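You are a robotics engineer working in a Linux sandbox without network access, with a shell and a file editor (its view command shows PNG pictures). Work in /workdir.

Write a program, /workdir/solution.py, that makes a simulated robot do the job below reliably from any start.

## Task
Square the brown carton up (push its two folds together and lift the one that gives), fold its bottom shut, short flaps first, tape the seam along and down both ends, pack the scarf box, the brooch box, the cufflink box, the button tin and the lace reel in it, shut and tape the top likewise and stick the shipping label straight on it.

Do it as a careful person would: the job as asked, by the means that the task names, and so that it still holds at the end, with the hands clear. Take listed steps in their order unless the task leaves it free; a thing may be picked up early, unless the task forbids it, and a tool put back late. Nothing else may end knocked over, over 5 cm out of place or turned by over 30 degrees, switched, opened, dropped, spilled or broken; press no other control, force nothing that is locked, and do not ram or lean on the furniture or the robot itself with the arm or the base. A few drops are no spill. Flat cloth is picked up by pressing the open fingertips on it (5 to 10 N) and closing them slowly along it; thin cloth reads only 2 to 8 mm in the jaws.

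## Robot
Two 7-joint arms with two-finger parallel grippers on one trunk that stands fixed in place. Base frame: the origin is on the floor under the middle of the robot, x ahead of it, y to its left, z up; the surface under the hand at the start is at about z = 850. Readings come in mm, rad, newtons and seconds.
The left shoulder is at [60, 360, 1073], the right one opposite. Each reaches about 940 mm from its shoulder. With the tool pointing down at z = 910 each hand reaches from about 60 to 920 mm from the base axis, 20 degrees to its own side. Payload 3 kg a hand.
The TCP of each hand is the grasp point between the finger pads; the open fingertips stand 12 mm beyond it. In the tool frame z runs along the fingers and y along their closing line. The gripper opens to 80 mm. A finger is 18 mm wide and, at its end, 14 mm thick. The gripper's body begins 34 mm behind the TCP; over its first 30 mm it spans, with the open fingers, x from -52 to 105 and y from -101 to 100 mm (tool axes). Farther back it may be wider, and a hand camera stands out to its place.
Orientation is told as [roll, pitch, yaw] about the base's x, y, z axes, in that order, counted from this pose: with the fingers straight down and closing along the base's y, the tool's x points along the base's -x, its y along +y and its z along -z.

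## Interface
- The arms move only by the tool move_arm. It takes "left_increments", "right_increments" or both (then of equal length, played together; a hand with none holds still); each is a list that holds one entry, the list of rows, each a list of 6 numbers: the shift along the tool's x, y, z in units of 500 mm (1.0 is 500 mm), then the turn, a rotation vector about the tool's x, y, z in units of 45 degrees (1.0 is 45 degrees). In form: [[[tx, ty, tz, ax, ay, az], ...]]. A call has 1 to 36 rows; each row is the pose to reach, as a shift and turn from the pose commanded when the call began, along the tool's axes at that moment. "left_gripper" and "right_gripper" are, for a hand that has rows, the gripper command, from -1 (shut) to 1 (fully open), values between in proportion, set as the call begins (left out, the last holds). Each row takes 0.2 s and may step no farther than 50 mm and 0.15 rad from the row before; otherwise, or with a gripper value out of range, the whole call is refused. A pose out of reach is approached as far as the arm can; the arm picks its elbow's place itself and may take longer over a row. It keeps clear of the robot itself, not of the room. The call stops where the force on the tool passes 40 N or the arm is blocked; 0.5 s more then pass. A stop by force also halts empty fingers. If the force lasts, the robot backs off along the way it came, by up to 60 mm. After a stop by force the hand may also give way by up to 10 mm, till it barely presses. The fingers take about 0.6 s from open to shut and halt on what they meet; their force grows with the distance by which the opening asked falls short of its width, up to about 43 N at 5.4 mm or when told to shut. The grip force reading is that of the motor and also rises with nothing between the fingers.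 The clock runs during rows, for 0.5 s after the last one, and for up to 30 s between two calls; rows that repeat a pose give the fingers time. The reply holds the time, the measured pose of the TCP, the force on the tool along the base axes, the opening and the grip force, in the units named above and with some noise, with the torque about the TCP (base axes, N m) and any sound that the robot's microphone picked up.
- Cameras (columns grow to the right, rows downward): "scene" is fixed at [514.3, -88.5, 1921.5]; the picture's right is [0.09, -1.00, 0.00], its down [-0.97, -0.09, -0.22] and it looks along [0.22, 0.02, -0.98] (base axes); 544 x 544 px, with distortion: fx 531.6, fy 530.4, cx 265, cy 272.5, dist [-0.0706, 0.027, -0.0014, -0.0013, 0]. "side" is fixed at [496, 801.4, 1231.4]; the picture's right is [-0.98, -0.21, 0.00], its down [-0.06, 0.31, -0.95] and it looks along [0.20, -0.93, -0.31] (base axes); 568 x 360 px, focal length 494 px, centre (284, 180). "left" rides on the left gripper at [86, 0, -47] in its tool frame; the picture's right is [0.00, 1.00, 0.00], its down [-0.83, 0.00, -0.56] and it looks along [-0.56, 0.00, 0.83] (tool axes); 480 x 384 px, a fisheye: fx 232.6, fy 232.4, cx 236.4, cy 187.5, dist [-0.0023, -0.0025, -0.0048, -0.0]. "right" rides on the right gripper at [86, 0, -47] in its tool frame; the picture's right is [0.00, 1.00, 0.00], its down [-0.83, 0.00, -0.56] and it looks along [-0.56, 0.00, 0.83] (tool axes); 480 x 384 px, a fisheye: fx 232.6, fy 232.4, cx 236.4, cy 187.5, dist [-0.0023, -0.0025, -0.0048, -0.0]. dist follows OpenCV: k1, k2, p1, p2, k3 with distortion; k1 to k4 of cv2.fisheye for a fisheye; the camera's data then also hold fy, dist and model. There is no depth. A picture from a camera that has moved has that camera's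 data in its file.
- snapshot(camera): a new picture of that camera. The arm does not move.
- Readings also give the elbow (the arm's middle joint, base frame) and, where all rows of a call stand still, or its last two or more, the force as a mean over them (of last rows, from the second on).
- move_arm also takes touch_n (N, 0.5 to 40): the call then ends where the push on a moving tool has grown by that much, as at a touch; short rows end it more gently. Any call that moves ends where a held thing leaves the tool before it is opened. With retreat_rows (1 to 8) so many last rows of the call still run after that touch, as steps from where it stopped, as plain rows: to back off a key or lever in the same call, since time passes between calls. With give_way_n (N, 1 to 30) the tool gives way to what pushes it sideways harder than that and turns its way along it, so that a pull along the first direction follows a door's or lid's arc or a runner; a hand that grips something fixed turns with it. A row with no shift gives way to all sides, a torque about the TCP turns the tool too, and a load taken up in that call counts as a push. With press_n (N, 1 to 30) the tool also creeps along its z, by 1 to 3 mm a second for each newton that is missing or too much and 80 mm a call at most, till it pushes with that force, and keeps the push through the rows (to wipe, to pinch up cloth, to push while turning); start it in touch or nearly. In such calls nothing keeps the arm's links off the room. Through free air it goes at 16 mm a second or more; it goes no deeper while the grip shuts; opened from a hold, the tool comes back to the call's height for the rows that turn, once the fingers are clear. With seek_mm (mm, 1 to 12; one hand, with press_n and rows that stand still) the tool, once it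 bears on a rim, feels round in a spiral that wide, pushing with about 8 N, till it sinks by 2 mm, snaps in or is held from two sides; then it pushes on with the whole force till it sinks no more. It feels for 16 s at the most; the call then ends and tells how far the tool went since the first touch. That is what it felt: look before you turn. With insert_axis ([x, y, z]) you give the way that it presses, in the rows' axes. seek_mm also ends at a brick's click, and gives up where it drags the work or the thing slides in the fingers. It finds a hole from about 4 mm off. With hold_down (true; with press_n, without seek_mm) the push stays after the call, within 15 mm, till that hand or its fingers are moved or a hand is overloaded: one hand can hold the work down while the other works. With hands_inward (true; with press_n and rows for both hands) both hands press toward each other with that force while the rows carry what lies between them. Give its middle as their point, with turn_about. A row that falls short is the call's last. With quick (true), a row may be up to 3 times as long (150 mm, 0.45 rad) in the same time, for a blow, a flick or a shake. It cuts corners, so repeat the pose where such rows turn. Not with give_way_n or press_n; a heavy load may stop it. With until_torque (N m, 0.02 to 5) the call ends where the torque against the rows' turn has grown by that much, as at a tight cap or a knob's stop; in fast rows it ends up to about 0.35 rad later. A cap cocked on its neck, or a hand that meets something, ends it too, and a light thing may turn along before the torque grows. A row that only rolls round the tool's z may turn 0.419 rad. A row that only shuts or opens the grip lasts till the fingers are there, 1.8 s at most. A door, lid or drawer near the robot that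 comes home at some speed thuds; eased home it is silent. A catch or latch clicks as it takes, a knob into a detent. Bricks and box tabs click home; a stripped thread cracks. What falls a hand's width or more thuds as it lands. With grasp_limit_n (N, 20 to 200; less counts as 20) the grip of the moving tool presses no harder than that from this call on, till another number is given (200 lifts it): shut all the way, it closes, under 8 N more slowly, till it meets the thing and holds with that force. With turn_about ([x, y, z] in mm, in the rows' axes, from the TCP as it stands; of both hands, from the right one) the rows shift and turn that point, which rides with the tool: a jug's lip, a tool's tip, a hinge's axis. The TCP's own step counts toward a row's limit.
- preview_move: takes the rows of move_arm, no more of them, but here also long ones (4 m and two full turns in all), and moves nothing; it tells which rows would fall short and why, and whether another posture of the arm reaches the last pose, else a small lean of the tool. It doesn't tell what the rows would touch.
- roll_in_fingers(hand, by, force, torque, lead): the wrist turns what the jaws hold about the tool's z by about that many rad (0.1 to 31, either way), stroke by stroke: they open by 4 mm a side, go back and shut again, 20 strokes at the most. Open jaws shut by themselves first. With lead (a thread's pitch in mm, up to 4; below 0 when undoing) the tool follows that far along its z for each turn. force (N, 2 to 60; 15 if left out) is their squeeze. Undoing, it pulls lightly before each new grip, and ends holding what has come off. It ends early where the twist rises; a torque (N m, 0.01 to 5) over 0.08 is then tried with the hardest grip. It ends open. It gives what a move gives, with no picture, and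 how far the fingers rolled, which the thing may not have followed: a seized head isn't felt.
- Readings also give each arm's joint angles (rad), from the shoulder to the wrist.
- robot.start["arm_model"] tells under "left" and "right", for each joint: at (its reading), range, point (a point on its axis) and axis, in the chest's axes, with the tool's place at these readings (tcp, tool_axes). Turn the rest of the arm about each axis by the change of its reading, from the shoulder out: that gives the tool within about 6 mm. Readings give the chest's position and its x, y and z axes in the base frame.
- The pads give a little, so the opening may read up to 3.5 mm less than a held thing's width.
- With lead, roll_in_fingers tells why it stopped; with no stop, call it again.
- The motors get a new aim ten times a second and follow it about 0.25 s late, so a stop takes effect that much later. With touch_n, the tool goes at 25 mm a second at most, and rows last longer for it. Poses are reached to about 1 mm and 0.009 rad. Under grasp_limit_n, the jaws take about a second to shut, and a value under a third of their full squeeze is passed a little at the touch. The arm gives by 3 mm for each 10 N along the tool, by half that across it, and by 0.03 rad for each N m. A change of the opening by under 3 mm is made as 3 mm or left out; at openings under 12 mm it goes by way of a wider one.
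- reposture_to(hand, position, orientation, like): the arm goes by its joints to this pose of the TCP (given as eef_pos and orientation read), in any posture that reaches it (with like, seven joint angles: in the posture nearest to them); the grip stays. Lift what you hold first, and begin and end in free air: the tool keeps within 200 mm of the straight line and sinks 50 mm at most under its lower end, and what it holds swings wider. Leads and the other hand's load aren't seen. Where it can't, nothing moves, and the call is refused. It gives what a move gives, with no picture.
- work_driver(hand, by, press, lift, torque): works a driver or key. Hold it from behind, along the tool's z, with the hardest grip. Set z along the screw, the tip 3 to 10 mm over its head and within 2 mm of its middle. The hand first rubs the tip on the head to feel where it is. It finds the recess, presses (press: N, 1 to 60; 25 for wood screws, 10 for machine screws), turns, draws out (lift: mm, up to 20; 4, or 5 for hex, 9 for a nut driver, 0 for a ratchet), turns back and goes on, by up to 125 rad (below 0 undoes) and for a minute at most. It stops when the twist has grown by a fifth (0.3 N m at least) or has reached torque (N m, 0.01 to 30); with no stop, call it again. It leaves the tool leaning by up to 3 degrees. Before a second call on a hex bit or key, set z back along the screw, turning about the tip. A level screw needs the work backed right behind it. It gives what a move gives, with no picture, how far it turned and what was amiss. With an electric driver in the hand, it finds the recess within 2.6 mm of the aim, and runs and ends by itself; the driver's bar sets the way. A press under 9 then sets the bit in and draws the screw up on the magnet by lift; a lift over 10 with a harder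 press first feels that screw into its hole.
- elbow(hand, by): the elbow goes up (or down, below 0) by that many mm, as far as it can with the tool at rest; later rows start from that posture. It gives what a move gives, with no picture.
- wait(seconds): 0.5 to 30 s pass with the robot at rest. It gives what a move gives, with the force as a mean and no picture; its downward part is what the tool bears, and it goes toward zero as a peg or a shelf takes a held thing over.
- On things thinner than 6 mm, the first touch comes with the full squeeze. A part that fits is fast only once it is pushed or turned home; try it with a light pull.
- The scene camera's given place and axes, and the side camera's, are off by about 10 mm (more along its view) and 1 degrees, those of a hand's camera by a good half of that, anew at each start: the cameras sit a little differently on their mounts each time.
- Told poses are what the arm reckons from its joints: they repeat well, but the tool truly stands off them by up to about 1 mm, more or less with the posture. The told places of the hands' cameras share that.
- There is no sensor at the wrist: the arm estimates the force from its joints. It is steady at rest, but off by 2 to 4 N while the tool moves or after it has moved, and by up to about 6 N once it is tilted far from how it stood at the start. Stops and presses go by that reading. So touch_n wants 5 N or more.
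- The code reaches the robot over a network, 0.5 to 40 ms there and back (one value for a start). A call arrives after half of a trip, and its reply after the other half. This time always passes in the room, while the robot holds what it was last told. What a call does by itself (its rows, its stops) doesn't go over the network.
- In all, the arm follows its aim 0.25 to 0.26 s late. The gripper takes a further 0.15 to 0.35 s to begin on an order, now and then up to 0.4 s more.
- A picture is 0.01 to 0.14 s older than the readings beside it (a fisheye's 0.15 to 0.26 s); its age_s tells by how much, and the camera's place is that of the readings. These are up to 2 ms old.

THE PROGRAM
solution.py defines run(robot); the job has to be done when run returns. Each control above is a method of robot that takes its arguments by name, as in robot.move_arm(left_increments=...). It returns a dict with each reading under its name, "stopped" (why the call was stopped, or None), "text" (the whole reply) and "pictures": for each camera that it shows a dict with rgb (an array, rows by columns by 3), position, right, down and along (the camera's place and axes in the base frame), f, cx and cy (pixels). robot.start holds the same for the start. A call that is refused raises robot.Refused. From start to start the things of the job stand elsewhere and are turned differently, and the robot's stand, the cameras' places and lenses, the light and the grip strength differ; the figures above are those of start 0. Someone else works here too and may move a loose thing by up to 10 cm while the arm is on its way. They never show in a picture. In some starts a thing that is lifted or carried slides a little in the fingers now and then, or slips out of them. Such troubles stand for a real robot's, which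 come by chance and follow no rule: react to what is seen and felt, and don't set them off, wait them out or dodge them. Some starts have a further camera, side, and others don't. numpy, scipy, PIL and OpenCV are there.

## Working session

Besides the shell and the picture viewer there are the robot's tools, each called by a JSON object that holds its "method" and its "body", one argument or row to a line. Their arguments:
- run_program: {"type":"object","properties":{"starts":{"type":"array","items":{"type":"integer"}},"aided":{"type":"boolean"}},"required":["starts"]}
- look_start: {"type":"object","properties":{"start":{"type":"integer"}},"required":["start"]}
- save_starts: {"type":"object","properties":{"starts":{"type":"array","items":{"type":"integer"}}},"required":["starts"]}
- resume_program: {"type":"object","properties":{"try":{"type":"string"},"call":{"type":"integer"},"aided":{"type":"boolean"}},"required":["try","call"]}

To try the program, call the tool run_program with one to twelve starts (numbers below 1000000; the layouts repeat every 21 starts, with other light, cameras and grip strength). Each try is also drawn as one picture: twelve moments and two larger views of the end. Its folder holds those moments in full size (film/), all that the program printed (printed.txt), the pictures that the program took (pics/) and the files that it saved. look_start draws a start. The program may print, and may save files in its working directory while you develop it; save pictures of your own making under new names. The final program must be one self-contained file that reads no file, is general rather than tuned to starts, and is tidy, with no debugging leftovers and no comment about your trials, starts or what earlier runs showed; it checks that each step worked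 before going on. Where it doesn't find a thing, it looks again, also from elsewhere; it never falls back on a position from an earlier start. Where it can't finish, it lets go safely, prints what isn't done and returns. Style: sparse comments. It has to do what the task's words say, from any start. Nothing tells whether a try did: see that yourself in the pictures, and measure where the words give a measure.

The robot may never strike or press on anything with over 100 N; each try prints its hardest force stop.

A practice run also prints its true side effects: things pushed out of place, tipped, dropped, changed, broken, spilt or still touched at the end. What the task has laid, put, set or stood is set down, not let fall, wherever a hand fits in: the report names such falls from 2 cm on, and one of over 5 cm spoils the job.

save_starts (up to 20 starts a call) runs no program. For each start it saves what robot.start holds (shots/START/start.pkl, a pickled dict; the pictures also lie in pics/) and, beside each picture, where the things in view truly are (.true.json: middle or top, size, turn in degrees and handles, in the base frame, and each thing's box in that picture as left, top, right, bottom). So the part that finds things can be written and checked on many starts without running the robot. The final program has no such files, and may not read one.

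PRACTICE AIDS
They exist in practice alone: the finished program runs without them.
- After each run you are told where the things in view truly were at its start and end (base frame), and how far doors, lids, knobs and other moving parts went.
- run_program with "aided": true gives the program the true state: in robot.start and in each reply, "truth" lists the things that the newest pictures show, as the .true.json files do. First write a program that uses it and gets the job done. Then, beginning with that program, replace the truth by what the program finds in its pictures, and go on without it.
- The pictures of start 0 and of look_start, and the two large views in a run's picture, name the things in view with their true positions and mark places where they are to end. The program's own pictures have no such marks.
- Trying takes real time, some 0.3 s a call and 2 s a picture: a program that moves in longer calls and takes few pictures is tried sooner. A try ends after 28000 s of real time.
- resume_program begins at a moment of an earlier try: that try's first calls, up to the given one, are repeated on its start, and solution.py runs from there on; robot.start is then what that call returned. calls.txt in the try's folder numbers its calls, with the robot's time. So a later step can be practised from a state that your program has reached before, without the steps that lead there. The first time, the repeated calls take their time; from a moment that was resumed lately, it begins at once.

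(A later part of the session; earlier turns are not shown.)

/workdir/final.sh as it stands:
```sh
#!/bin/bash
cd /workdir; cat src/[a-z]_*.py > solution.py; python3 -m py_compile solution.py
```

```bash
cd /workdir && cat src/a_base.py src/f_find.py
```

```text
import contextlib
import functools
import itertools
import math
import re
import types

import cv2
import numpy as np
from scipy.optimize import least_squares
from scipy.spatial.transform import Rotation

X, Y, Z = np.eye(3)
DOWN = np.diag([-1.0, 1.0, -1.0])
HANDS = ("left", "right")
CAMERA = np.array([86.0, 0.0, -47.0])
TABLE = 850.0
TIP = np.array([0.0, 0.0, 12.0])

# The carton's inner size, its card and flaps, in mm. The short flaps' creases are sunk below the rim.
LONG, SHORT, CARD, FLAP = 220.0, 150.0, 3.5, 75.0
WALL, SUNK = 101.4, 4.1
RIM_UP, RIM_DOWN = CARD / 2 + WALL, FLAP + WALL
END = LONG / 2 + CARD


class Failed(Exception):
    pass


class Slipped(Failed):
    pass


def require(condition, otherwise):
    if not condition:
        raise Failed(otherwise)


def vec(*a):
    return np.array(a, float)


def unit(v):
    return np.asarray(v, float) / np.linalg.norm(v)


def sin(deg):
    return math.sin(math.radians(deg))


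def cos(deg):
    return math.cos(math.radians(deg))


def rot(axis, deg):
    return Rotation.from_rotvec(unit(axis) * math.radians(deg)).as_matrix()


def rotvec(R):
    return Rotation.from_matrix(R).as_rotvec()


def wrap(deg, period=360.0):
    return (deg + period / 2) % period - period / 2


def pose(p=(0, 0, 0), R=np.eye(3)):
    T = np.eye(4)
    T[:3, :3], T[:3, 3] = R, p
    return T


def inv(T):
    return pose(-T[:3, :3].T @ T[:3, 3], T[:3, :3].T)


def apply(T, pts):
    return np.asarray(pts, float) @ T[:3, :3].T + T[:3, 3]


def shifted(T, d):
    return pose(T[:3, 3] + d, T[:3, :3])


def aim(z, x):
    """Tool axes with the fingers along z and the camera side towards x."""
    z = unit(z)
    x = unit(x - np.dot(x, z) * z)
    return np.column_stack([x, np.cross(z, x), z])


def turned(T, point, axis, deg):
    R = rot(axis, deg)
    return pose(point - R @ point, R) @ T


def blend(A, B, t):
    R = A[:3, :3] @ Rotation.from_rotvec(t * rotvec(A[:3, :3].T @ B[:3, :3])).as_matrix()
    return pose(A[:3, 3] + t * (B[:3, 3] - A[:3, 3]), R)


def gap(A, B):
    return np.linalg.norm(A[:3, 3] - B[:3, 3]), np.linalg.norm(rotvec(A[:3, :3].T @ B[:3, :3]))


class Arms:
    """Moves both hands through poses given in the base frame."""

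    def __init__(self, robot):
        self.robot = robot
        self.last = robot.start
        self.cmd = {h: self.at(h) for h in HANDS}
        self.chain = {h: Chain(robot.start, h) for h in HANDS}
        self.mount = {h: np.zeros(6) for h in HANDS}
        self.rips = 0

    def at(self, hand):
        R = Rotation.from_euler("xyz", self.last[hand + "_orientation"]).as_matrix()
        return pose(self.last[hand + "_eef_pos"], R @ DOWN)

    def width(self, hand):
        return self.last[hand + "_grip_width"]

    def joints(self, hand):
        return np.array(self.last[hand + "_joint angles"])

    def sync(self, *hands):
        for h in hands or HANDS:
            self.cmd[h] = self.at(h)

    def play(self, rows, grips, **options):
        """Plays the rows in one call. Returns how many of them were done; one that falls a little short is the last."""
        args = dict(options)
        for h, poses in rows.items():
            steps = [inv(self.cmd[h]) @ T for T in poses]
            args[h + "_increments"] = [[[*map(float, S[:3, 3] / 500), *map(float, rotvec(S[:3, :3]) / (math.pi / 4))] for S in steps]]
            if grips.get(h) is not None:
                args[h + "_gripper"] = float(np.clip(grips[h] / 40 - 1, -1, 1))
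        idle = {h: self.at(h) for h in HANDS if h not in rows}
        self.last = self.robot.move_arm(**args)
        text, stopped = self.last["text"], self.last["stopped"]
        if stopped:
            self.cmd.update(idle)
        self.rips += len(re.findall(r"\brip\b", text))
        short = dict(re.findall(r"(left|right) hand out of reach\D*(\d+)", text))
        done = min(map(int, short.values()), default=len(poses))
        for h, poses in rows.items():
            self.cmd[h] = self.at(h) if stopped or h in short else poses[done - 1]
        if "left the tool" in (stopped or ""):
            raise Slipped("it slipped out of the fingers")
        require(not stopped or "touch_n" in options, stopped)
        for h in short:
            distance, angle = gap(self.cmd[h], rows[h][done - 1])
            require(distance < 35 and angle < 0.2, f"the {h} arm doesn't reach its goal")
        return done

    def move(self, left=None, right=None, step=40.0, turn=0.13, grips=None, hold=0, patience=12, **options):
        """Goes through the given poses; returns why it stopped, or None."""
        ways = {h: [w] if isinstance(w, np.ndarray) else list(w)
                for h, w in zip(HANDS, (left, right)) if w is not None}
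        count = max(map(len, ways.values()))
        ways = {h: [self.cmd[h]] + w + w[-1:] * (count - len(w)) for h, w in ways.items()}
        rows = {h: [] for h in ways}
        for i in range(count):
            gaps = [gap(w[i], w[i + 1]) for w in ways.values()]
            n = max(1, *(math.ceil(max(d / step, a / turn) - 1e-6) for d, a in gaps))
            for h, w in ways.items():
                rows[h] += [blend(w[i], w[i + 1], (k + 1) / n) for k in range(n)]
        rows = {h: r + r[-1:] * hold for h, r in rows.items()}
        done = self.play({h: r[:36] for h, r in rows.items()}, grips or {}, **options)
        rest = {h: r[done:] for h, r in rows.items() if r[done:]}
        if self.last["stopped"] or not rest:
            return self.last["stopped"]
        require(patience, "an arm keeps falling short of its way")
        return self.move(**rest, step=step, turn=turn, patience=patience - 1, **options)

    def go(self, hand, way, grip=None, **options):
        return self.move(**{hand: way}, grips={hand: grip}, **options)

    def grip(self, hand, width, **options):
        self.go(hand, self.cmd[hand], grip=width, hold=3, **options)
        return self.width(hand)

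    def reposture(self, hand, T, like):
        """Takes a pose in the posture nearest to these joint angles; if there is no way there, the hand comes nearer first."""
        angles = Rotation.from_matrix(T[:3, :3] @ DOWN).as_euler("xyz")
        for turn in (0, 0.5, 1):
            with contextlib.suppress(self.robot.Refused):
                self.last = self.robot.reposture_to(hand=hand, position=T[:3, 3].tolist(), orientation=angles.tolist(),
                                                    like=[float(q) for q in like])
                return self.sync(hand)
            self.go(hand, pose(blend(self.cmd[hand], T, 0.7 + 0.3 * turn)[:3, 3], blend(self.cmd[hand], T, turn)[:3, :3]))

    def ready(self, hand, T, like=None):
        """Rises clear of the table and takes the pose, by default with the elbow out."""
        if self.cmd[hand][2, 3] < 1150:
            here = self.cmd[hand][:3, 3]
            back = min(0, 620 - here[0])
            self.go(hand, [shifted(self.cmd[hand], vec(back * k, 0, (1160 - here[2]) * h)) for k, h in ((0.3, 0.6), (1, 1))])
        self.reposture(hand, T, self.chain[hand].elbow_out(T) if like is None else like)

    def set_elbow(self, hand, z):
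        self.last = self.robot.elbow(hand=hand, by=float(z - self.last[hand + "_elbow"][2]))

    def picture(self, hand):
        return self.robot.snapshot(camera=hand)["pictures"][hand]

    def blocks(self):
        return [b for h in HANDS for b in hand_blocks(self.at(h), self.width(h))]

    def look(self, hand, way=None, **options):
        if way is not None:
            self.go(hand, way, hold=2, **options)
        return View(mounted(self.picture(hand), self.mount[hand]), self.blocks())


def heading(T):
    return math.degrees(math.atan2(T[1, 0], T[0, 0]))


def spot(T):
    return vec(T[0, 3], T[1, 3], heading(T))


def likeness(view, colour):
    """How much each pixel has that colour, whatever the light."""
    image = np.log(cv2.GaussianBlur(view.pic["rgb"].astype(np.float32), (0, 0), 1) + 12)
    off = image - np.log(vec(*colour) + 12).astype(np.float32)
    shade = off.mean(2, keepdims=True)
    return np.exp(-((off - shade) ** 2).sum(2) / 0.06 - (shade[..., 0] / 0.8) ** 4)


def patches(views, colour, height, radius, middle, reach, count=1):
    """The places within reach of the middle where a patch of that colour and radius lies at that height, best first."""
    cell = 4.0
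    xs, ys = (c + np.arange(-r - 40, r + 41, cell) for c, r in zip(middle, np.broadcast_to(reach, 2)))
    points = np.stack([*np.meshgrid(xs, ys), np.full((len(ys), len(xs)), TABLE + height)], -1)
    shown = [v.sees(points) for v in views]
    share = sum(sample(v.pic, points, likeness(v, colour)) * s for v, s in zip(views, shown)) / (sum(shown) + 0.3)
    rate = cv2.GaussianBlur(share, (0, 0), 0.5 * radius / cell) - 0.7 * cv2.GaussianBlur(share, (0, 0), 1.5 * radius / cell)
    rate, points = rate[10:-10, 10:-10], points[10:-10, 10:-10]
    peaks = rate == cv2.dilate(rate, np.ones((13, 13)))
    return [(points[peaks][i, :2], rate[peaks][i]) for i in np.argsort(-rate[peaks])[:count]]


def rigid(edges, *blocks):
    return lambda: (edges, blocks)


def find_edge(views):
    """The x of the table's front edge."""
    edge = rigid(outline([(0, -500, 0), (0, 500, 0)], False, 16))
    place, _, score = max((fit(views, edge, (x, 0, 0), ((12, 0), 2)) for x in range(450, 660, 20)), key=lambda f: f[2])
    return place[0], score


def flat_edges():
    parts = [outline([(40, -125.7, 10), (259, -125.7, 7), (259, 125.7, 7), (40, 125.7, 10)], False),
             outline([(40, -121.6, 10), (-107, -123, 6), (-107, 123, 6), (40, 121.6, 10)], False)]
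    parts += [outline([(u, 53 * side, 10), (u, 121 * side, 10)], False, 4) for u in (37.5, 42.5) for side in (1, -1)]
    return carried(pose(-75 * X), np.vstack(parts))


def find_flat(views, near, spread):
    """The frame of the flat carton's lower long wall, x towards the fold that lifts."""
    place, _, score = fit(views, rigid(flat_edges()), spot(near @ pose(75 * X)), spread)
    return on_table(*place) @ pose(-75 * X), score


def find_mat(views):
    """The corners of the mat that the things lie on."""
    (middle, _), = patches(views, (125, 88, 105), 5, 110, (740, 230), (180, 200))
    corners = [(-95, -126, 5), (95, -126, 5), (95, 126, 5), (-95, 126, 5)]
    place, _, score = fit(views, rigid(outline(corners)), (*middle, 0), (45, 90))
    return apply(on_table(*place), corners), score


def find_gun(views, near=(780, -440), reach=(140, 180), turn=40):
    edges = np.vstack([circle(0, 0, 53, 38.3), circle(0, 0, 53, 53.5),
                       outline([(-76, -16, 41), (-187, -16, 41), (-187, -38, 41), (-76, -38, 41)], False, 5)])
    found = []
    for middle, _ in patches(views, (175, 52, 45), 53, 38, near, reach, 2):
        place, _, score = fit(views, rigid(edges), (*middle, 0), (20, turn))
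        found.append((on_table(*place) @ pose(vec(-36, -10, 29)), score))
    return max(found, key=lambda f: f[1])


def find_label(views, near=(910, -350), reach=(130, 150), height=75, yaw=0):
    """The label, by default on its feeder, x along its length and away from the robot."""
    found = []
    for middle, _ in patches(views, (205, 200, 192), height, 40, near, reach, 3):
        place, _, score = fit(views, rigid(rectangle((-58, 58), (-38.5, 38.5), height, 6)), (*middle, yaw), (40, 25))
        found.append((shifted(on_table(*place), height * Z), score))
    return max(found, key=lambda f: f[1])


def tape_share(view, B, top):
    """The share of the seam that has the tape's warmer colour on both of its sides."""
    rgb = plan_view(view.pic, B @ pose(top * Z), np.arange(-102, 103, 4.0), vec(-52, 52, -8, 8)) + 12.0
    warmth = np.log(rgb[..., 0] / rgb[..., 2])
    return (warmth[2:].min(0) > np.median(warmth[:2]) + 0.12).mean()


def covered(pic):
    """How many rows of a hand's picture the gun's handle covers: it shows red, or black where it rests on the camera."""
    r, g, b = np.median(pic["rgb"][:, 228:248], 1).T
    return np.count_nonzero((g < 18) | ((r > 1.35 * g) & (g < 1.25 * b + 5)))


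def solid(size, base):
    """The edges and the body of a box or, if it is as long as wide, of a drum."""
    x, y, top = size[0] / 2, size[1] / 2, base + size[2]
    if x == y:
        return rigid(np.vstack([circle(0, 0, top, x), circle(0, 0, base, x, 14)]),
                     block(pose(), (-22, 22), (-22, 22), (base - 1, top - 1)))
    posts = [outline([(a, b, base), (a, b, top)], False) for a in (-x, x) for b in (-y, y)]
    return rigid(np.vstack([rectangle((-x, x), (-y, y), top, 5), rectangle((-x, x), (-y, y), base), *posts]),
                 block(pose(), (-x, x), (-y, y), (base, top)))


SURE = 0.18


def find_thing(views, name, near, reach, base=7, size=None):
    """The middle of a thing's top, x along its length, and how well both its edges and its colour fit."""
    size, colour, found = size or THINGS[name][0], THINGS[name][1], []
    for middle, share in patches(views, colour, base + size[2], size[1] / 2, near, reach, 3):
        if share > 0.04:
            place, _, score = fit(views, solid(size, base), (*middle, 0), (12 + (size[0] - size[1]) / 2, 90 * (size[0] != size[1])))
            found.append((shifted(on_table(*place), (base + size[2] + 1) * Z), score * share**0.5))
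    return max(found, key=lambda f: f[1], default=(None, 0))


def find_fallen(views, name, near, reach, base):
    """Like find_thing, but a small box may also stand on a side or an end. Adds its size as it stands."""
    a, b, c = THINGS[name][0]
    sizes = [(a, b, c)] + [(a, c, b), (b, c, a)] * (b < a < 60)
    return max(((*find_thing(views, name, near, reach, base, size), size) for size in sizes), key=lambda f: f[1])


@functools.cache
def sheet(length, height):
    return np.vstack([outline([(-length / 2, y, 0), (-length / 2, y, height), (length / 2, y, height), (length / 2, y, 0)], step=12)
                      for y in (0, CARD)])


def carton(rim, shear, *flaps, frame=pose()):
    """The standing carton about its middle, x along it, its upper flaps (near, far, left, right) folded inwards by these angles."""
    across, end = SHORT / 2 * vec(cos(shear), sin(shear), 0), vec(sin(shear), -cos(shear), 0)
    sides = ((-LONG / 2 * X, -end, SHORT, SUNK), (LONG / 2 * X, end, SHORT, SUNK), (across, Y, LONG, 0), (-across, -Y, LONG, 0))
    panels = []
    for (middle, out, length, sunk), angle in zip(sides, flaps):
        side = frame @ pose(middle, np.column_stack([vec(out[1], -out[0], 0), out, Z]))
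        flap = turned(side @ pose((rim - sunk) * Z), apply(side, vec(0, CARD / 2, rim - sunk)), side[:3, 0], angle)
        panels += [(side @ pose(sunk * Z), length, rim - 2 * sunk), (flap, length - 5, FLAP)]
    return (np.vstack([carried(T, sheet(length, height)) for T, length, height in panels]),
            [block(T, (-length / 2, length / 2), (0, CARD), (0, height)) for T, length, height in panels])


def skewed(shear):
    """The middle of a sheared carton, seen from where it would be if it were squared about its left wall."""
    return pose(SHORT / 2 * vec(-cos(shear), 1 - sin(shear), 0))


def find_carton(views, near, rim, shape, play, spread=(12, 6)):
    place, shape, score = fit(views, functools.partial(carton, rim), spot(near @ skewed(shape[0])), spread, shape, play)
    return on_table(*place) @ inv(skewed(shape[0])), shape, score


def find_tube(views, near):
    """The frame of the opened carton that lies on its long wall, and the angle at which its short walls stand."""
    lying = pose(vec(0, -FLAP - WALL / 2, SHORT / 2 + CARD), rot(X, -90))
    place, shape, score = fit(views, lambda a: carton(RIM_DOWN, 180 - a, 0, 0, 0, 0, frame=lying @ skewed(180 - a)),
                              spot(near), (25, 10), (50,), (45,))
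    return on_table(*place), shape[0], score
```

```bash
cd /workdir && cat src/r_job.py; diff src/o_pack.py src_ctx16/o_pack.py | head -150
```

```text
PARK = {"left": pose(vec(520, 250, 1170), DOWN), "right": pose(vec(520, -300, 1170), DOWN)}


def look_round(A, targets):
    """Looks at a target with each hand from five sides and learns how the cameras sit."""
    angles = (380, 0, 66), (340, -50, 56), (270, -10, 50), (340, 45, 58), (300, 5, 68)
    for hand, target in zip(HANDS, targets):
        A.ready(hand, viewing(target, *angles[0]))
    pics, blocks = {h: [] for h in HANDS}, []
    for angle in angles:
        A.move(*[viewing(target, *angle) for target in targets], grips={"left": 80, "right": 80}, hold=2)
        blocks.append(A.blocks())
        for hand in HANDS:
            pics[hand].append(A.picture(hand))
    for hand in HANDS:
        A.mount[hand] = calibrate(pics[hand], A.at(hand))
    return [[View(mounted(pic, A.mount[hand]), b) for pic, b in zip(pics[hand], blocks)] for hand in HANDS]


def survey(A, room):
    wanted = {
        "edge": (lambda: find_edge(left + right), 0.25),
        "mat": (lambda: find_mat(left), 0.25),
        "gun": (lambda: find_gun(right), 0.35),
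        "label": (lambda: find_label(right), 0.45),
        "carton": (lambda: find_flat(right, on_table(720, -50, -90), ((130, 190), 45)), 0.28),
        **{name: (lambda name=name: find_thing(left, name, (740, 240), (220, 280)), SURE) for name in THINGS},
    }
    found = {}
    for x, y in ((720, 170), (760, 300), (660, 220)):
        left, right = look_round(A, (vec(x, y, TABLE), vec(x + 10, -185 - y / 2, TABLE)))
        for name in wanted.keys() - found.keys():
            find, least = wanted[name]
            place, score = find()
            if score > least:
                found[name] = place
        if len(found) == len(wanted):
            break
    require(len(found) == len(wanted), "not to be seen: " + ", ".join(wanted.keys() - found.keys()))
    room.things = {name: found.pop(name) for name in THINGS}
    vars(room).update(found)
    lay_out(room)


def lay_out(room):
    """Picks the places to work at."""
    left, right = room.mat[:, 1].min(), room.gun[1, 3] + 64
    ahead = min(np.clip(700, room.edge + 135, room.edge + 155), room.label[0, 3] - 178)
    room.flat = on_table(ahead, min(max(-15, right + 345), left - 160), -90)
    room.work = on_table(np.clip(room.edge + 120, 672, 692), np.clip(left - 130, -90, -40), -11)
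    room.packing = on_table(room.work[0, 3], np.clip(left - 180, -95, -40), -23)


def see_flat(A, near):
    poses = [viewing(apply(near, 95 * X), *angle) for angle in ((330, 0, 66), (400, 30, 60), (400, -30, 60))]
    return locate(A, "right", "the flat carton", poses, lambda views: find_flat(views, near, (110, 30)), 0.3)


def see_tube(A, near):
    poses = [viewing(apply(near, vec(70, 0, 50)), *angle) for angle in ((360, 0, 58), (400, -25, 56), (300, 0, 68))]
    above, aside = A.look("left"), A.cmd["right"]
    found = locate(A, "right", "the carton", poses, lambda views: find_tube([above, *views], near), 0.23)
    A.go("right", aside, grip=0)
    return found


def open_carton(A, room):
    F = room.carton
    for offset in (0, -0.7, 0.7, 0):
        for _ in range(3):
            if gap(F, room.flat)[0] > 12 or gap(F, room.flat)[1] > 0.06:
                slide_flat(A, F, room.flat, room.edge)
                F = see_flat(A, room.flat)
        square_up(A, F, offset)
        F, shear = see_tube(A, F)
        if shear > 30:
            break
        F = see_flat(A, F)
    else:
        raise Failed("the carton's fold doesn't lift")
    standing = on_table(*room.work[:2, 3], 15)
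    stand_up(A, F, shear, standing)
    set_square(A, standing, room.work, shear + 10)


def shut_bottom(A, room):
    room.carton = fold_flaps(A, room.work, RIM_DOWN)


def tape(A, room, rim):
    pressing = shifted(A.cmd["left"], -3.5 * Z)
    with_gun(A, room, lambda: tape_seam(A, room.carton, rim + CARD, pressing))
    with_gun(A, room, lambda: put_gun(A, room))
    A.ready("left", PARK["left"])
    room.carton = watch(A, room.carton, rim, (90, 90, 90, 90, 90), (4, 0, 0, 0, 0))
    require(tape_share(A.look("right"), room.carton, rim) > 0.85, "the tape doesn't cover the seam")


def tape_bottom(A, room):
    tape(A, room, RIM_DOWN)


def turn_up(A, room):
    upright = on_table(*room.work[:2, 3], 0)
    turn_over(A, room.carton, upright)
    splay_top(A, upright, room.packing)
    room.carton = room.packing


def fill(A, room):
    for name in THINGS:
        pack(A, room, name)


def shut_top(A, room):
    retake_top(A, room.carton, room.work)
    room.carton = fold_flaps(A, room.work, RIM_UP)


def tape_top(A, room):
    tape(A, room, RIM_UP)


def label(A, room):
    B = room.carton
    take_label(A, room.label)
    stick_label(A, B)
    L = locate(A, "right", "the label on the carton", from_the_right(B, RIM_UP),
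               lambda views: find_label(views, B[:2, 3], 60, RIM_UP + 2, heading(B)), 0.45)
    require(abs(heading(inv(B) @ L)) < 6, "the label lies askew")


STEPS = {
    "find the things": survey,
    "square the carton up": open_carton,
    "fold its bottom shut": shut_bottom,
    "tape its bottom": tape_bottom,
    "turn it over": turn_up,
    "pack the things": fill,
    "fold its top shut": shut_top,
    "tape its top": tape_top,
    "stick the label on": label,
}


def let_go(A, room):
    """Sets down what the hands hold and takes them away."""
    with contextlib.suppress(Failed, A.robot.Refused):
        A.sync()
        if room.gun_in_hand:
            A.go("right", shifted(A.cmd["right"], vec(0, -60, 60)), step=15)
            put_gun(A, room)
    laden = [h for h in HANDS if A.width(h) > 0.15 and A.last[h + "_grasp_force"] > 8]
    for hands in [laden] if laden and on_card(A, *laden) else zip(laden):
        with contextlib.suppress(Failed, A.robot.Refused):
            drop = min(hand_points([A.cmd[h]], A.width(h))[:, 2].min() for h in hands) - TABLE - 5
            A.move(**{h: shifted(A.cmd[h], -drop * Z) for h in hands}, step=5, touch_n=6)
    for hand in sorted(HANDS, key=lambda h: -A.cmd[h][2, 3]):
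        with contextlib.suppress(Failed, A.robot.Refused):
            A.grip(hand, min(80, A.width(hand) + 25))
            back = shifted(A.cmd[hand], -40 * A.cmd[hand][:3, 2])
            up = shifted(back, max(0, 1170 - back[2, 3]) * Z)
            A.go(hand, [back, up, pose(PARK[hand][:3, 3], up[:3, :3])], step=15)


def run(robot):
    A, room, left_to_do = Arms(robot), types.SimpleNamespace(gun_out=False, gun_in_hand=False), dict(STEPS)
    try:
        for name, step in STEPS.items():
            step(A, room)
            del left_to_do[name]
        A.ready("right", PARK["right"])
    except Exception as trouble:
        print("Stopped:", trouble)
        let_go(A, room)
    print("Not done: " + ", ".join(left_to_do) if left_to_do else "The carton is packed, taped and labelled.")
55,62c55,60
< def reach_for(A, room, name, T, hold, widths):
<     """Of a hold on a thing in even turns about its frame, each with its width, one that the arm reaches well and clear of the rest."""
<     walls = [(room.carton @ F, half) for F, half in carton(RIM_UP, 90, 0, 0, -38, -50)[1]]
<     others = [(F @ pose(-THINGS[n][0][2] / 2 * Z), vec(*THINGS[n][0]) / 2) for n, F in room.things.items() if n != name]
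<     chain, options = A.chain["left"], []
<     for roll, (i, width) in itertools.product((0, 6, 12, 20), enumerate(widths)):
<         F = T @ pose(R=rot(Z, 360 * i / len(widths)))
<         grip = turned(F @ hold, (F @ hold)[:3, 3], F[:3, 0], -roll * np.sign(F[1, 0]))
---
> def reach_for(A, name, T, walls, others):
>     """A grip that the arm reaches well and that keeps the hand off the rest, and the thing's width in it."""
>     size, chain, options = THINGS[name][0], A.chain["left"], []
>     for roll, turn in itertools.product((0, 6, 12, 20), range(0, 360, 20 if size[0] == size[1] else 90 if size[0] < 60 else 180)):
>         grip, along, width = T @ pose(R=rot(Z, turn)) @ holding(name), T[:3, :3] @ rot(Z, turn) @ X, size[turn % 180 == 0]
>         grip = turned(grip, grip[:3, 3], along, -roll * np.sign(along[1]))
91,92c89,90
<         found = [find_fallen([view], name, target, 210, base) for base in (0, 7)]
<         T, score, _ = next((f for f in found[1:] if f[0] is not None and on_mat(room, f[0])), found[0])
---
>         found = [find_thing([view], name, target, 210, base) for base in (0, 7)]
>         T, score = next((f for f in found[1:] if f[0] is not None and on_mat(room, f[0])), found[0])
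112,149d109
< def go_down(A, grip, opening=None):
<     """Returns whether the hand gets there without a touch."""
<     if gap(A.cmd["left"], grip)[1] > 0.5:
<         A.go("left", over(A, raised(grip, 170)))
<     A.go("left", [in_reach(A, raised(grip, 70)), raised(grip, 35)], grip=opening)
<     return not A.go("left", grip, step=5, hold=1, touch_n=15)
< 
< 
< def shuts_on(A, width):
<     return abs(A.grip("left", 0, grasp_limit_n=20) - width + 1) < 4
< 
< 
< def go_up(A, grip, opening=None):
<     if opening:
<         A.grip("left", opening)
<     A.go("left", [raised(grip, 35), in_reach(A, raised(grip, 70))])
< 
< 
< def lay_flat(A, room, name):
<     """Looks at a thing from two sides and, if it stands on a side or an end, tips it onto a free part of the mat."""
<     near, middle = room.things[name], room.mat.mean(0)
<     views = [A.look("left", over(A, viewing(near[:3, 3], 260, side, 62)), grip=80) for side in (-50, 20)]
<     T, score, size = find_fallen(views, name, near[:2, 3], 60, 7 * on_mat(room, near))
<     if score < SURE or size == THINGS[name][0]:
<         return
<     width, thickness, height = size
<     grip, _ = reach_for(A, room, name, T @ pose(R=rot(Z, 90)), leaning(-22 * Z, -X, 15), [width] * 2)
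<     if go_down(A, grip, width + 20) and shuts_on(A, width):
<         others = np.array([F[:3, 3] for n, F in room.things.items() if n != name])
<         free = pose(max((middle + room.mat) / 2, key=lambda p: np.linalg.norm(others - p, axis=1).min()))
<         tipped = leaning((4 + thickness / 2 * sin(63) + (height - 22) * cos(63)) * Z, -X, 48, -1)
<         go_up(A, grip)
<         grip, _ = reach_for(A, room, name, free, tipped, [width] * 18)
<         go_down(A, grip)
<         room.things[name] = shifted(free, thickness * Z)
<     go_up(A, grip, width + 25)
< 
< 
152,153c112,113
<     length, width, _ = THINGS[name][0]
<     widths = [width] * 18 if length == width else [width, length] * 2 if length < 60 else [width] * 2
---
>     walls = [(room.carton @ F, half) for F, half in carton(RIM_UP, 90, 0, 0, -38, -50)[1]]
>     others = [(F @ pose(-THINGS[n][0][2] / 2 * Z), vec(*THINGS[n][0]) / 2) for n, F in room.things.items() if n != name]
155c115
<     grip, _ = reach_for(A, room, name, before, holding(name), widths)
---
>     grip, _ = reach_for(A, name, before, walls, others)
162,163c122,127
<     grip, width = reach_for(A, room, name, T, holding(name), widths)
<     if go_down(A, grip, width + 20) and (not wary or stays(A.look("left"), name, T, base)) and shuts_on(A, width):
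---
>     grip, width = reach_for(A, name, T, walls, others)
>     if gap(A.cmd["left"], grip)[1] > 0.5:
>         A.go("left", over(A, raised(grip, 170)))
>     A.go("left", [in_reach(A, raised(grip, 70)), raised(grip, 35)], grip=width + 20)
>     between = not A.go("left", grip, step=5, hold=1, touch_n=15) and (not wary or stays(A.look("left"), name, T, base))
>     if between and abs(A.grip("left", 0, grasp_limit_n=20) - width + 1) < 4:
165c129,130
<     go_up(A, grip, width + 25)
---
>     A.grip("left", width + 25)
>     A.go("left", [raised(grip, 35), in_reach(A, raised(grip, 70))])
185,193c150,157
<         try:
<             if attempt:
<                 lay_flat(A, room, name)
<             width = pick(A, room, name, attempt < 4)
<             if width:
<                 room.things[name] = None if put_in(A, room.carton, name, width) else search(A, room, name)
<         except Slipped:
<             A.go("left", A.cmd["left"], hold=8)
<             room.things[name] = search(A, room, name)
---
>         width = pick(A, room, name, attempt < 4)
>         if width:
>             try:
>                 placed = put_in(A, room.carton, name, width)
>             except Slipped:
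>                 placed = False
>                 A.go("left", A.cmd["left"], hold=8)
>             room.things[name] = None if placed else search(A, room, name)
```

```bash
cd /workdir && ./final.sh && awk 'length>140' solution.py | wc -l && python3 -m pyflakes solution.py 2>&1 | head; grep -n "#" solution.py | head -20; wc -l solution.py; cp solution.py final_v3.py; rm -rf src_ctx17; cp -r src src_ctx17
```

```text
0
python3.13: No module named pyflakes
20:# The carton's inner size, its card and flaps, in mm. The short flaps' creases are sunk below the rim.
695:# With its shoulder turned so far the left elbow stands wide, and the wrist stays bent while it works on the flaps.
759:    # Any lower, and the upright gripper would meet the table.
882:# A push on a short flap skews the open tube and turns the flap towards the held wall. So it is pushed close to that wall, whose
883:# upright flap guides it in, and the finger drifts off the guide. Columns: angle, radius, y, pitch, lean, angle of the guide.
974:# The tape gun's frame lies at its middle, x from the handle to the roller, z along the roll's axis.
975:# It is held with the handle's end resting under the hand's camera, so that its weight can't turn it in the jaws.
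1163:# The hand only fits into the carton's middle, so the things are stacked there:
1164:# size, colour, place across the carton, height of what it rests on, lean of the hand, grip off the middle, gap at release.
1369:    # With the elbow up the wrist would be straight here, so the elbow goes far out.
1595 solution.py
```

{"method": "run_program", "body": {
  "starts": [71,82,83,84,85,86,87,88,89,90,91,92]
}}

```text
start 71: the program ran to its end; ended at 884 s after 440 calls; force stops 1, the hardest at 60 N; side effects: none; picture: runs/090_start71/film.png
truly, at the start (base frame, mm): brown carton middle [720.0, 5.0, 852.0], turned -90.0 degrees; scarf box middle [885.0, 260.0, 872.0], turned -90.0 degrees; brown carton inside top [675.0, 5.0, 928.0], turned -90.0 degrees; brooch box middle [800.0, 308.0, 871.0], turned -90.0 degrees; cufflink box middle [800.0, 212.0, 873.0], turned -90.0 degrees; button tin middle [717.0, 308.0, 873.0], turned -90.0 degrees; lace reel middle [717.0, 212.0, 873.0], turned -90.0 degrees; shipping label middle [884.0, -332.0, 925.0], turned -90.0 degrees; brown carton back bottom flap middle [631.0, -145.0, 861.0], turned to 0.0 degrees (shut 90.0, open 0.0); brown carton right bottom flap middle [635.0, -180.0, 854.0], turned to -0.0 degrees (shut 90.0, open 0.0); brown carton front bottom flap middle [631.0, 5.0, 852.0], turned to 0.0 degrees (shut 90.0, open 0.0); brown carton left bottom flap middle [635.0, 40.0, 858.0], turned to 0.0 degrees (shut 90.0, open 0.0); brown carton back wall middle [720.0, -145.0, 861.0], turned to 178.0 degrees (shut 90.0, open 0.0); brown carton left wall middle [720.0, 40.0, 858.0], turned to 2.0 degrees (shut 90.0, open 0.0); brown carton back top flap middle [809.0, -145.0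, 861.0], turned to 0.0 degrees (shut 90.0, open 0.0); brown carton front top flap middle [809.0, 5.0, 852.0], turned to 0.0 degrees (shut 90.0, open 0.0)
truly, at the end (base frame, mm): brown carton middle [656.0, -117.0, 902.0], turned 170.0 degrees; scarf box middle [665.0, -56.0, 868.0], turned -100.0 degrees; brown carton inside top [669.0, -41.0, 858.0], turned 170.0 degrees; brooch box middle [664.0, -86.0, 895.0], turned -100.0 degrees; cufflink box middle [673.0, -28.0, 897.0], turned -99.0 degrees; button tin middle [664.0, -85.0, 923.0], turned -71.0 degrees; lace reel middle [672.0, -30.0, 927.0], turned -60.0 degrees; shipping label middle [660.0, -67.0, 955.0], turned -100.0 degrees; brown carton back top flap middle [674.0, -3.0, 953.0], turned to 90.2 degrees (shut 90.0, open 0.0); brown carton back wall middle [680.0, 35.0, 903.0], turned to 90.8 degrees (shut 90.0, open 0.0); order board middle [803.0, 260.0, 854.0], turned -90.0 degrees; brown carton front top flap middle [662.0, -79.0, 953.0], turned to 90.2 degrees (shut 90.0, open 0.0); brown carton right top flap middle [595.0, -28.0, 949.0], turned to 89.9 degrees (shut 90.0, open 0.0); brown carton left top flap middle [740.0, -54.0, 949.0], turned to 89.9 degrees (shut 90.0, open 0.0); brown carton back bottom flap middle [674.0, -2.0, 852.0], turned to 89.8 degrees (shut 90.0, open 0.0); brown carton right wall middle [558.0, -21.0, 903.0], turned to 89.2 degrees (shut 90.0, open 0.0)
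truly, parts that move: brown carton back bottom flap turns from 90 (shut) to 0 (open) degrees: 0 at the start, -68.2 to 90.3 on the way, 89.8 at the end; brown carton right bottom flap turns from 90 (shut) to 0 (open) degrees: -0 at the start, -0 to 123.9 on the way, 89.7 at the end; brown carton front bottom flap turns from 90 (shut) to 0 (open) degrees: 0 at the start, -67.8 to 90.3 on the way, 89.8 at the end; brown carton left bottom flap turns from 90 (shut) to 0 (open) degrees: 0 at the start, -0.5 to 115.2 on the way, 89.7 at the end; brown carton back wall turns from 90 (shut) to 0 (open) degrees: 178 at the start, 45 to 178 on the way, 90.8 at the end; brown carton left wall turns from 90 (shut) to 0 (open) degrees: 2 at the start, 2 to 135 on the way, 89.2 at the end; brown carton back top flap turns from 90 (shut) to 0 (open) degrees: 0 at the start, -79.6 to 90.3 on the way, 90.2 at the end; brown carton front top flap turns from 90 (shut) to 0 (open) degrees: 0 at the start, -104.5 to 90.3 on the way, 90.2 at the end
The carton is packed, taped and labelled.

start 82: the program ran to its end; ended at 823 s after 407 calls; force stops 0; side effects: none; picture: runs/090_start82/film.png
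truly, at the start (base frame, mm): brown carton middle [698.0, 31.0, 852.0], turned -93.0 degrees; scarf box middle [691.0, 403.0, 872.0], turned 21.0 degrees; brown carton inside top [653.0, 33.0, 928.0], turned -93.0 degrees; brooch box middle [677.0, 307.0, 871.0], turned 21.0 degrees; cufflink box middle [767.0, 341.0, 873.0], turned 21.0 degrees; button tin middle [707.0, 229.0, 873.0], turned 21.0 degrees; lace reel middle [797.0, 264.0, 873.0], turned 21.0 degrees; shipping label middle [852.0, -272.0, 925.0], turned -89.0 degrees; order board middle [722.0, 324.0, 854.0], turned 21.0 degrees; brown carton back bottom flap middle [600.0, -114.0, 861.0], turned to 0.0 degrees (shut 90.0, open 0.0); brown carton right bottom flap middle [602.0, -149.0, 854.0], turned to -0.0 degrees (shut 90.0, open 0.0); brown carton back wall middle [689.0, -119.0, 861.0], turned to 178.0 degrees (shut 90.0, open 0.0); brown carton right wall middle [687.0, -154.0, 854.0], turned to 2.0 degrees (shut 90.0, open 0.0); brown carton front bottom flap middle [609.0, 36.0, 852.0], turned to 0.0 degrees (shut 90.0, open 0.0); brown carton left bottom flap middle [615.0, 71.0, 858.0], turned to 0.0 degrees (shut 90.0, open 0.0); brown carton back top flap middle [778.0, -124.0, 861.0], turned to 0.0 degrees (shut 90.0, open 0.0)
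truly, at the end (base frame, mm): brown carton middle [659.0, -118.0, 902.0], turned 171.0 degrees; scarf box middle [669.0, -62.0, 868.0], turned 82.0 degrees; brown carton inside top [671.0, -42.0, 858.0], turned 171.0 degrees; brooch box middle [664.0, -90.0, 895.0], turned -9.0 degrees; cufflink box middle [673.0, -35.0, 897.0], turned 81.0 degrees; button tin middle [664.0, -89.0, 923.0], turned 63.0 degrees; lace reel middle [672.0, -34.0, 927.0], turned 53.0 degrees; shipping label middle [662.0, -68.0, 955.0], turned -99.0 degrees; brown carton back top flap middle [675.0, -4.0, 953.0], turned to 90.2 degrees (shut 90.0, open 0.0); brown carton back wall middle [681.0, 34.0, 903.0], turned to 90.8 degrees (shut 90.0, open 0.0); order board middle [722.0, 324.0, 854.0], turned 21.0 degrees; brown carton front top flap middle [665.0, -80.0, 953.0], turned to 90.2 degrees (shut 90.0, open 0.0); brown carton right top flap middle [598.0, -30.0, 949.0], turned to 89.9 degrees (shut 90.0, open 0.0); brown carton left top flap middle [743.0, -54.0, 949.0], turned to 89.9 degrees (shut 90.0, open 0.0); brown carton right wall middle [560.0, -24.0, 903.0], turned to 89.2 degrees (shut 90.0, open 0.0); brown carton back bottom flap middle [676.0, -4.0, 852.0], turned to 89.9 degrees (shut 90.0, open 0.0)
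truly, parts that move: brown carton back bottom flap turns from 90 (shut) to 0 (open) degrees: 0 at the start, -67.5 to 90.3 on the way, 89.9 at the end; brown carton right bottom flap turns from 90 (shut) to 0 (open) degrees: -0 at the start, -0 to 118.4 on the way, 89.7 at the end; brown carton back wall turns from 90 (shut) to 0 (open) degrees: 178 at the start, 45 to 178 on the way, 90.8 at the end; brown carton right wall turns from 90 (shut) to 0 (open) degrees: 2 at the start, 2 to 135 on the way, 89.2 at the end; brown carton front bottom flap turns from 90 (shut) to 0 (open) degrees: 0 at the start, -67.8 to 90.3 on the way, 89.9 at the end; brown carton left bottom flap turns from 90 (shut) to 0 (open) degrees: 0 at the start, -0.2 to 110.3 on the way, 89.7 at the end; brown carton back top flap turns from 90 (shut) to 0 (open) degrees: 0 at the start, -82.4 to 90.3 on the way, 90.2 at the end; brown carton left wall turns from 90 (shut) to 0 (open) degrees: 2 at the start, 2 to 135 on the way, 89.2 at the end
The carton is packed, taped and labelled.

start 83: the program ran to its end; ended at 832 s after 413 calls; force stops 0; side effects: none; picture: runs/090_start83/film.png
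truly, at the start (base frame, mm): brown carton middle [680.0, -52.0, 852.0], turned -56.0 degrees; scarf box middle [794.0, 205.0, 872.0], turned -110.0 degrees; brown carton inside top [643.0, -77.0, 928.0], turned -56.0 degrees; brooch box middle [730.0, 279.0, 871.0], turned -110.0 degrees; cufflink box middle [698.0, 189.0, 873.0], turned -110.0 degrees; button tin middle [652.0, 307.0, 873.0], turned -110.0 degrees; lace reel middle [620.0, 217.0, 873.0], turned -110.0 degrees; shipping label middle [884.0, -432.0, 925.0], turned -90.0 degrees; brown carton back bottom flap middle [690.0, -226.0, 861.0], turned to 0.0 degrees (shut 90.0, open 0.0); brown carton right bottom flap middle [713.0, -253.0, 854.0], turned to -0.0 degrees (shut 90.0, open 0.0); brown carton back wall middle [764.0, -176.0, 861.0], turned to 178.0 degrees (shut 90.0, open 0.0); brown carton front bottom flap middle [606.0, -102.0, 852.0], turned to 0.0 degrees (shut 90.0, open 0.0); brown carton left bottom flap middle [590.0, -71.0, 858.0], turned to 0.0 degrees (shut 90.0, open 0.0); brown carton back top flap middle [838.0, -126.0, 861.0], turned to 0.0 degrees (shut 90.0, open 0.0); brown carton left wall middle [660.0, -23.0, 858.0], turned to 2.0 degrees (shut 90.0, open 0.0); brown carton front top flap middle [754.0, -2.0, 852.0], turned to 0.0 degrees (shut 90.0, open 0.0)
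truly, at the end (base frame, mm): brown carton middle [656.0, -116.0, 902.0], turned 170.0 degrees; scarf box middle [669.0, -57.0, 868.0], turned -100.0 degrees; brown carton inside top [670.0, -41.0, 858.0], turned 170.0 degrees; brooch box middle [664.0, -85.0, 895.0], turned -100.0 degrees; cufflink box middle [673.0, -31.0, 897.0], turned -100.0 degrees; button tin middle [664.0, -87.0, 923.0], turned -70.0 degrees; lace reel middle [671.0, -32.0, 927.0], turned -82.0 degrees; shipping label middle [661.0, -67.0, 955.0], turned -101.0 degrees; brown carton back top flap middle [676.0, -3.0, 953.0], turned to 90.2 degrees (shut 90.0, open 0.0); order board middle [714.0, 234.0, 854.0], turned -110.0 degrees; brown carton back wall middle [683.0, 35.0, 903.0], turned to 90.7 degrees (shut 90.0, open 0.0); brown carton front top flap middle [663.0, -79.0, 953.0], turned to 90.2 degrees (shut 90.0, open 0.0); brown carton right top flap middle [597.0, -27.0, 949.0], turned to 89.9 degrees (shut 90.0, open 0.0); brown carton left top flap middle [742.0, -54.0, 949.0], turned to 89.9 degrees (shut 90.0, open 0.0); skein middle [680.0, 460.0, 867.0], turned 110.0 degrees; brown carton back bottom flap middle [676.0, -2.0, 852.0], turned to 89.9 degrees (shut 90.0, open 0.0)
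truly, parts that move: brown carton back bottom flap turns from 90 (shut) to 0 (open) degrees: 0 at the start, -67.8 to 90.3 on the way, 89.9 at the end; brown carton right bottom flap turns from 90 (shut) to 0 (open) degrees: -0 at the start, -0 to 124.6 on the way, 89.7 at the end; brown carton back wall turns from 90 (shut) to 0 (open) degrees: 178 at the start, 45 to 178 on the way, 90.7 at the end; brown carton front bottom flap turns from 90 (shut) to 0 (open) degrees: 0 at the start, -67.6 to 90.3 on the way, 89.9 at the end; brown carton left bottom flap turns from 90 (shut) to 0 (open) degrees: 0 at the start, -0.1 to 114.7 on the way, 89.7 at the end; brown carton back top flap turns from 90 (shut) to 0 (open) degrees: 0 at the start, -76.9 to 90.3 on the way, 90.2 at the end; brown carton left wall turns from 90 (shut) to 0 (open) degrees: 2 at the start, 2 to 135 on the way, 89.3 at the end; brown carton front top flap turns from 90 (shut) to 0 (open) degrees: 0 at the start, -106.6 to 90.3 on the way, 90.2 at the end
The carton is packed, taped and labelled.

start 84: the program ran to its end; ended at 861 s after 424 calls; force stops 0; side effects: none; picture: runs/090_start84/film.png
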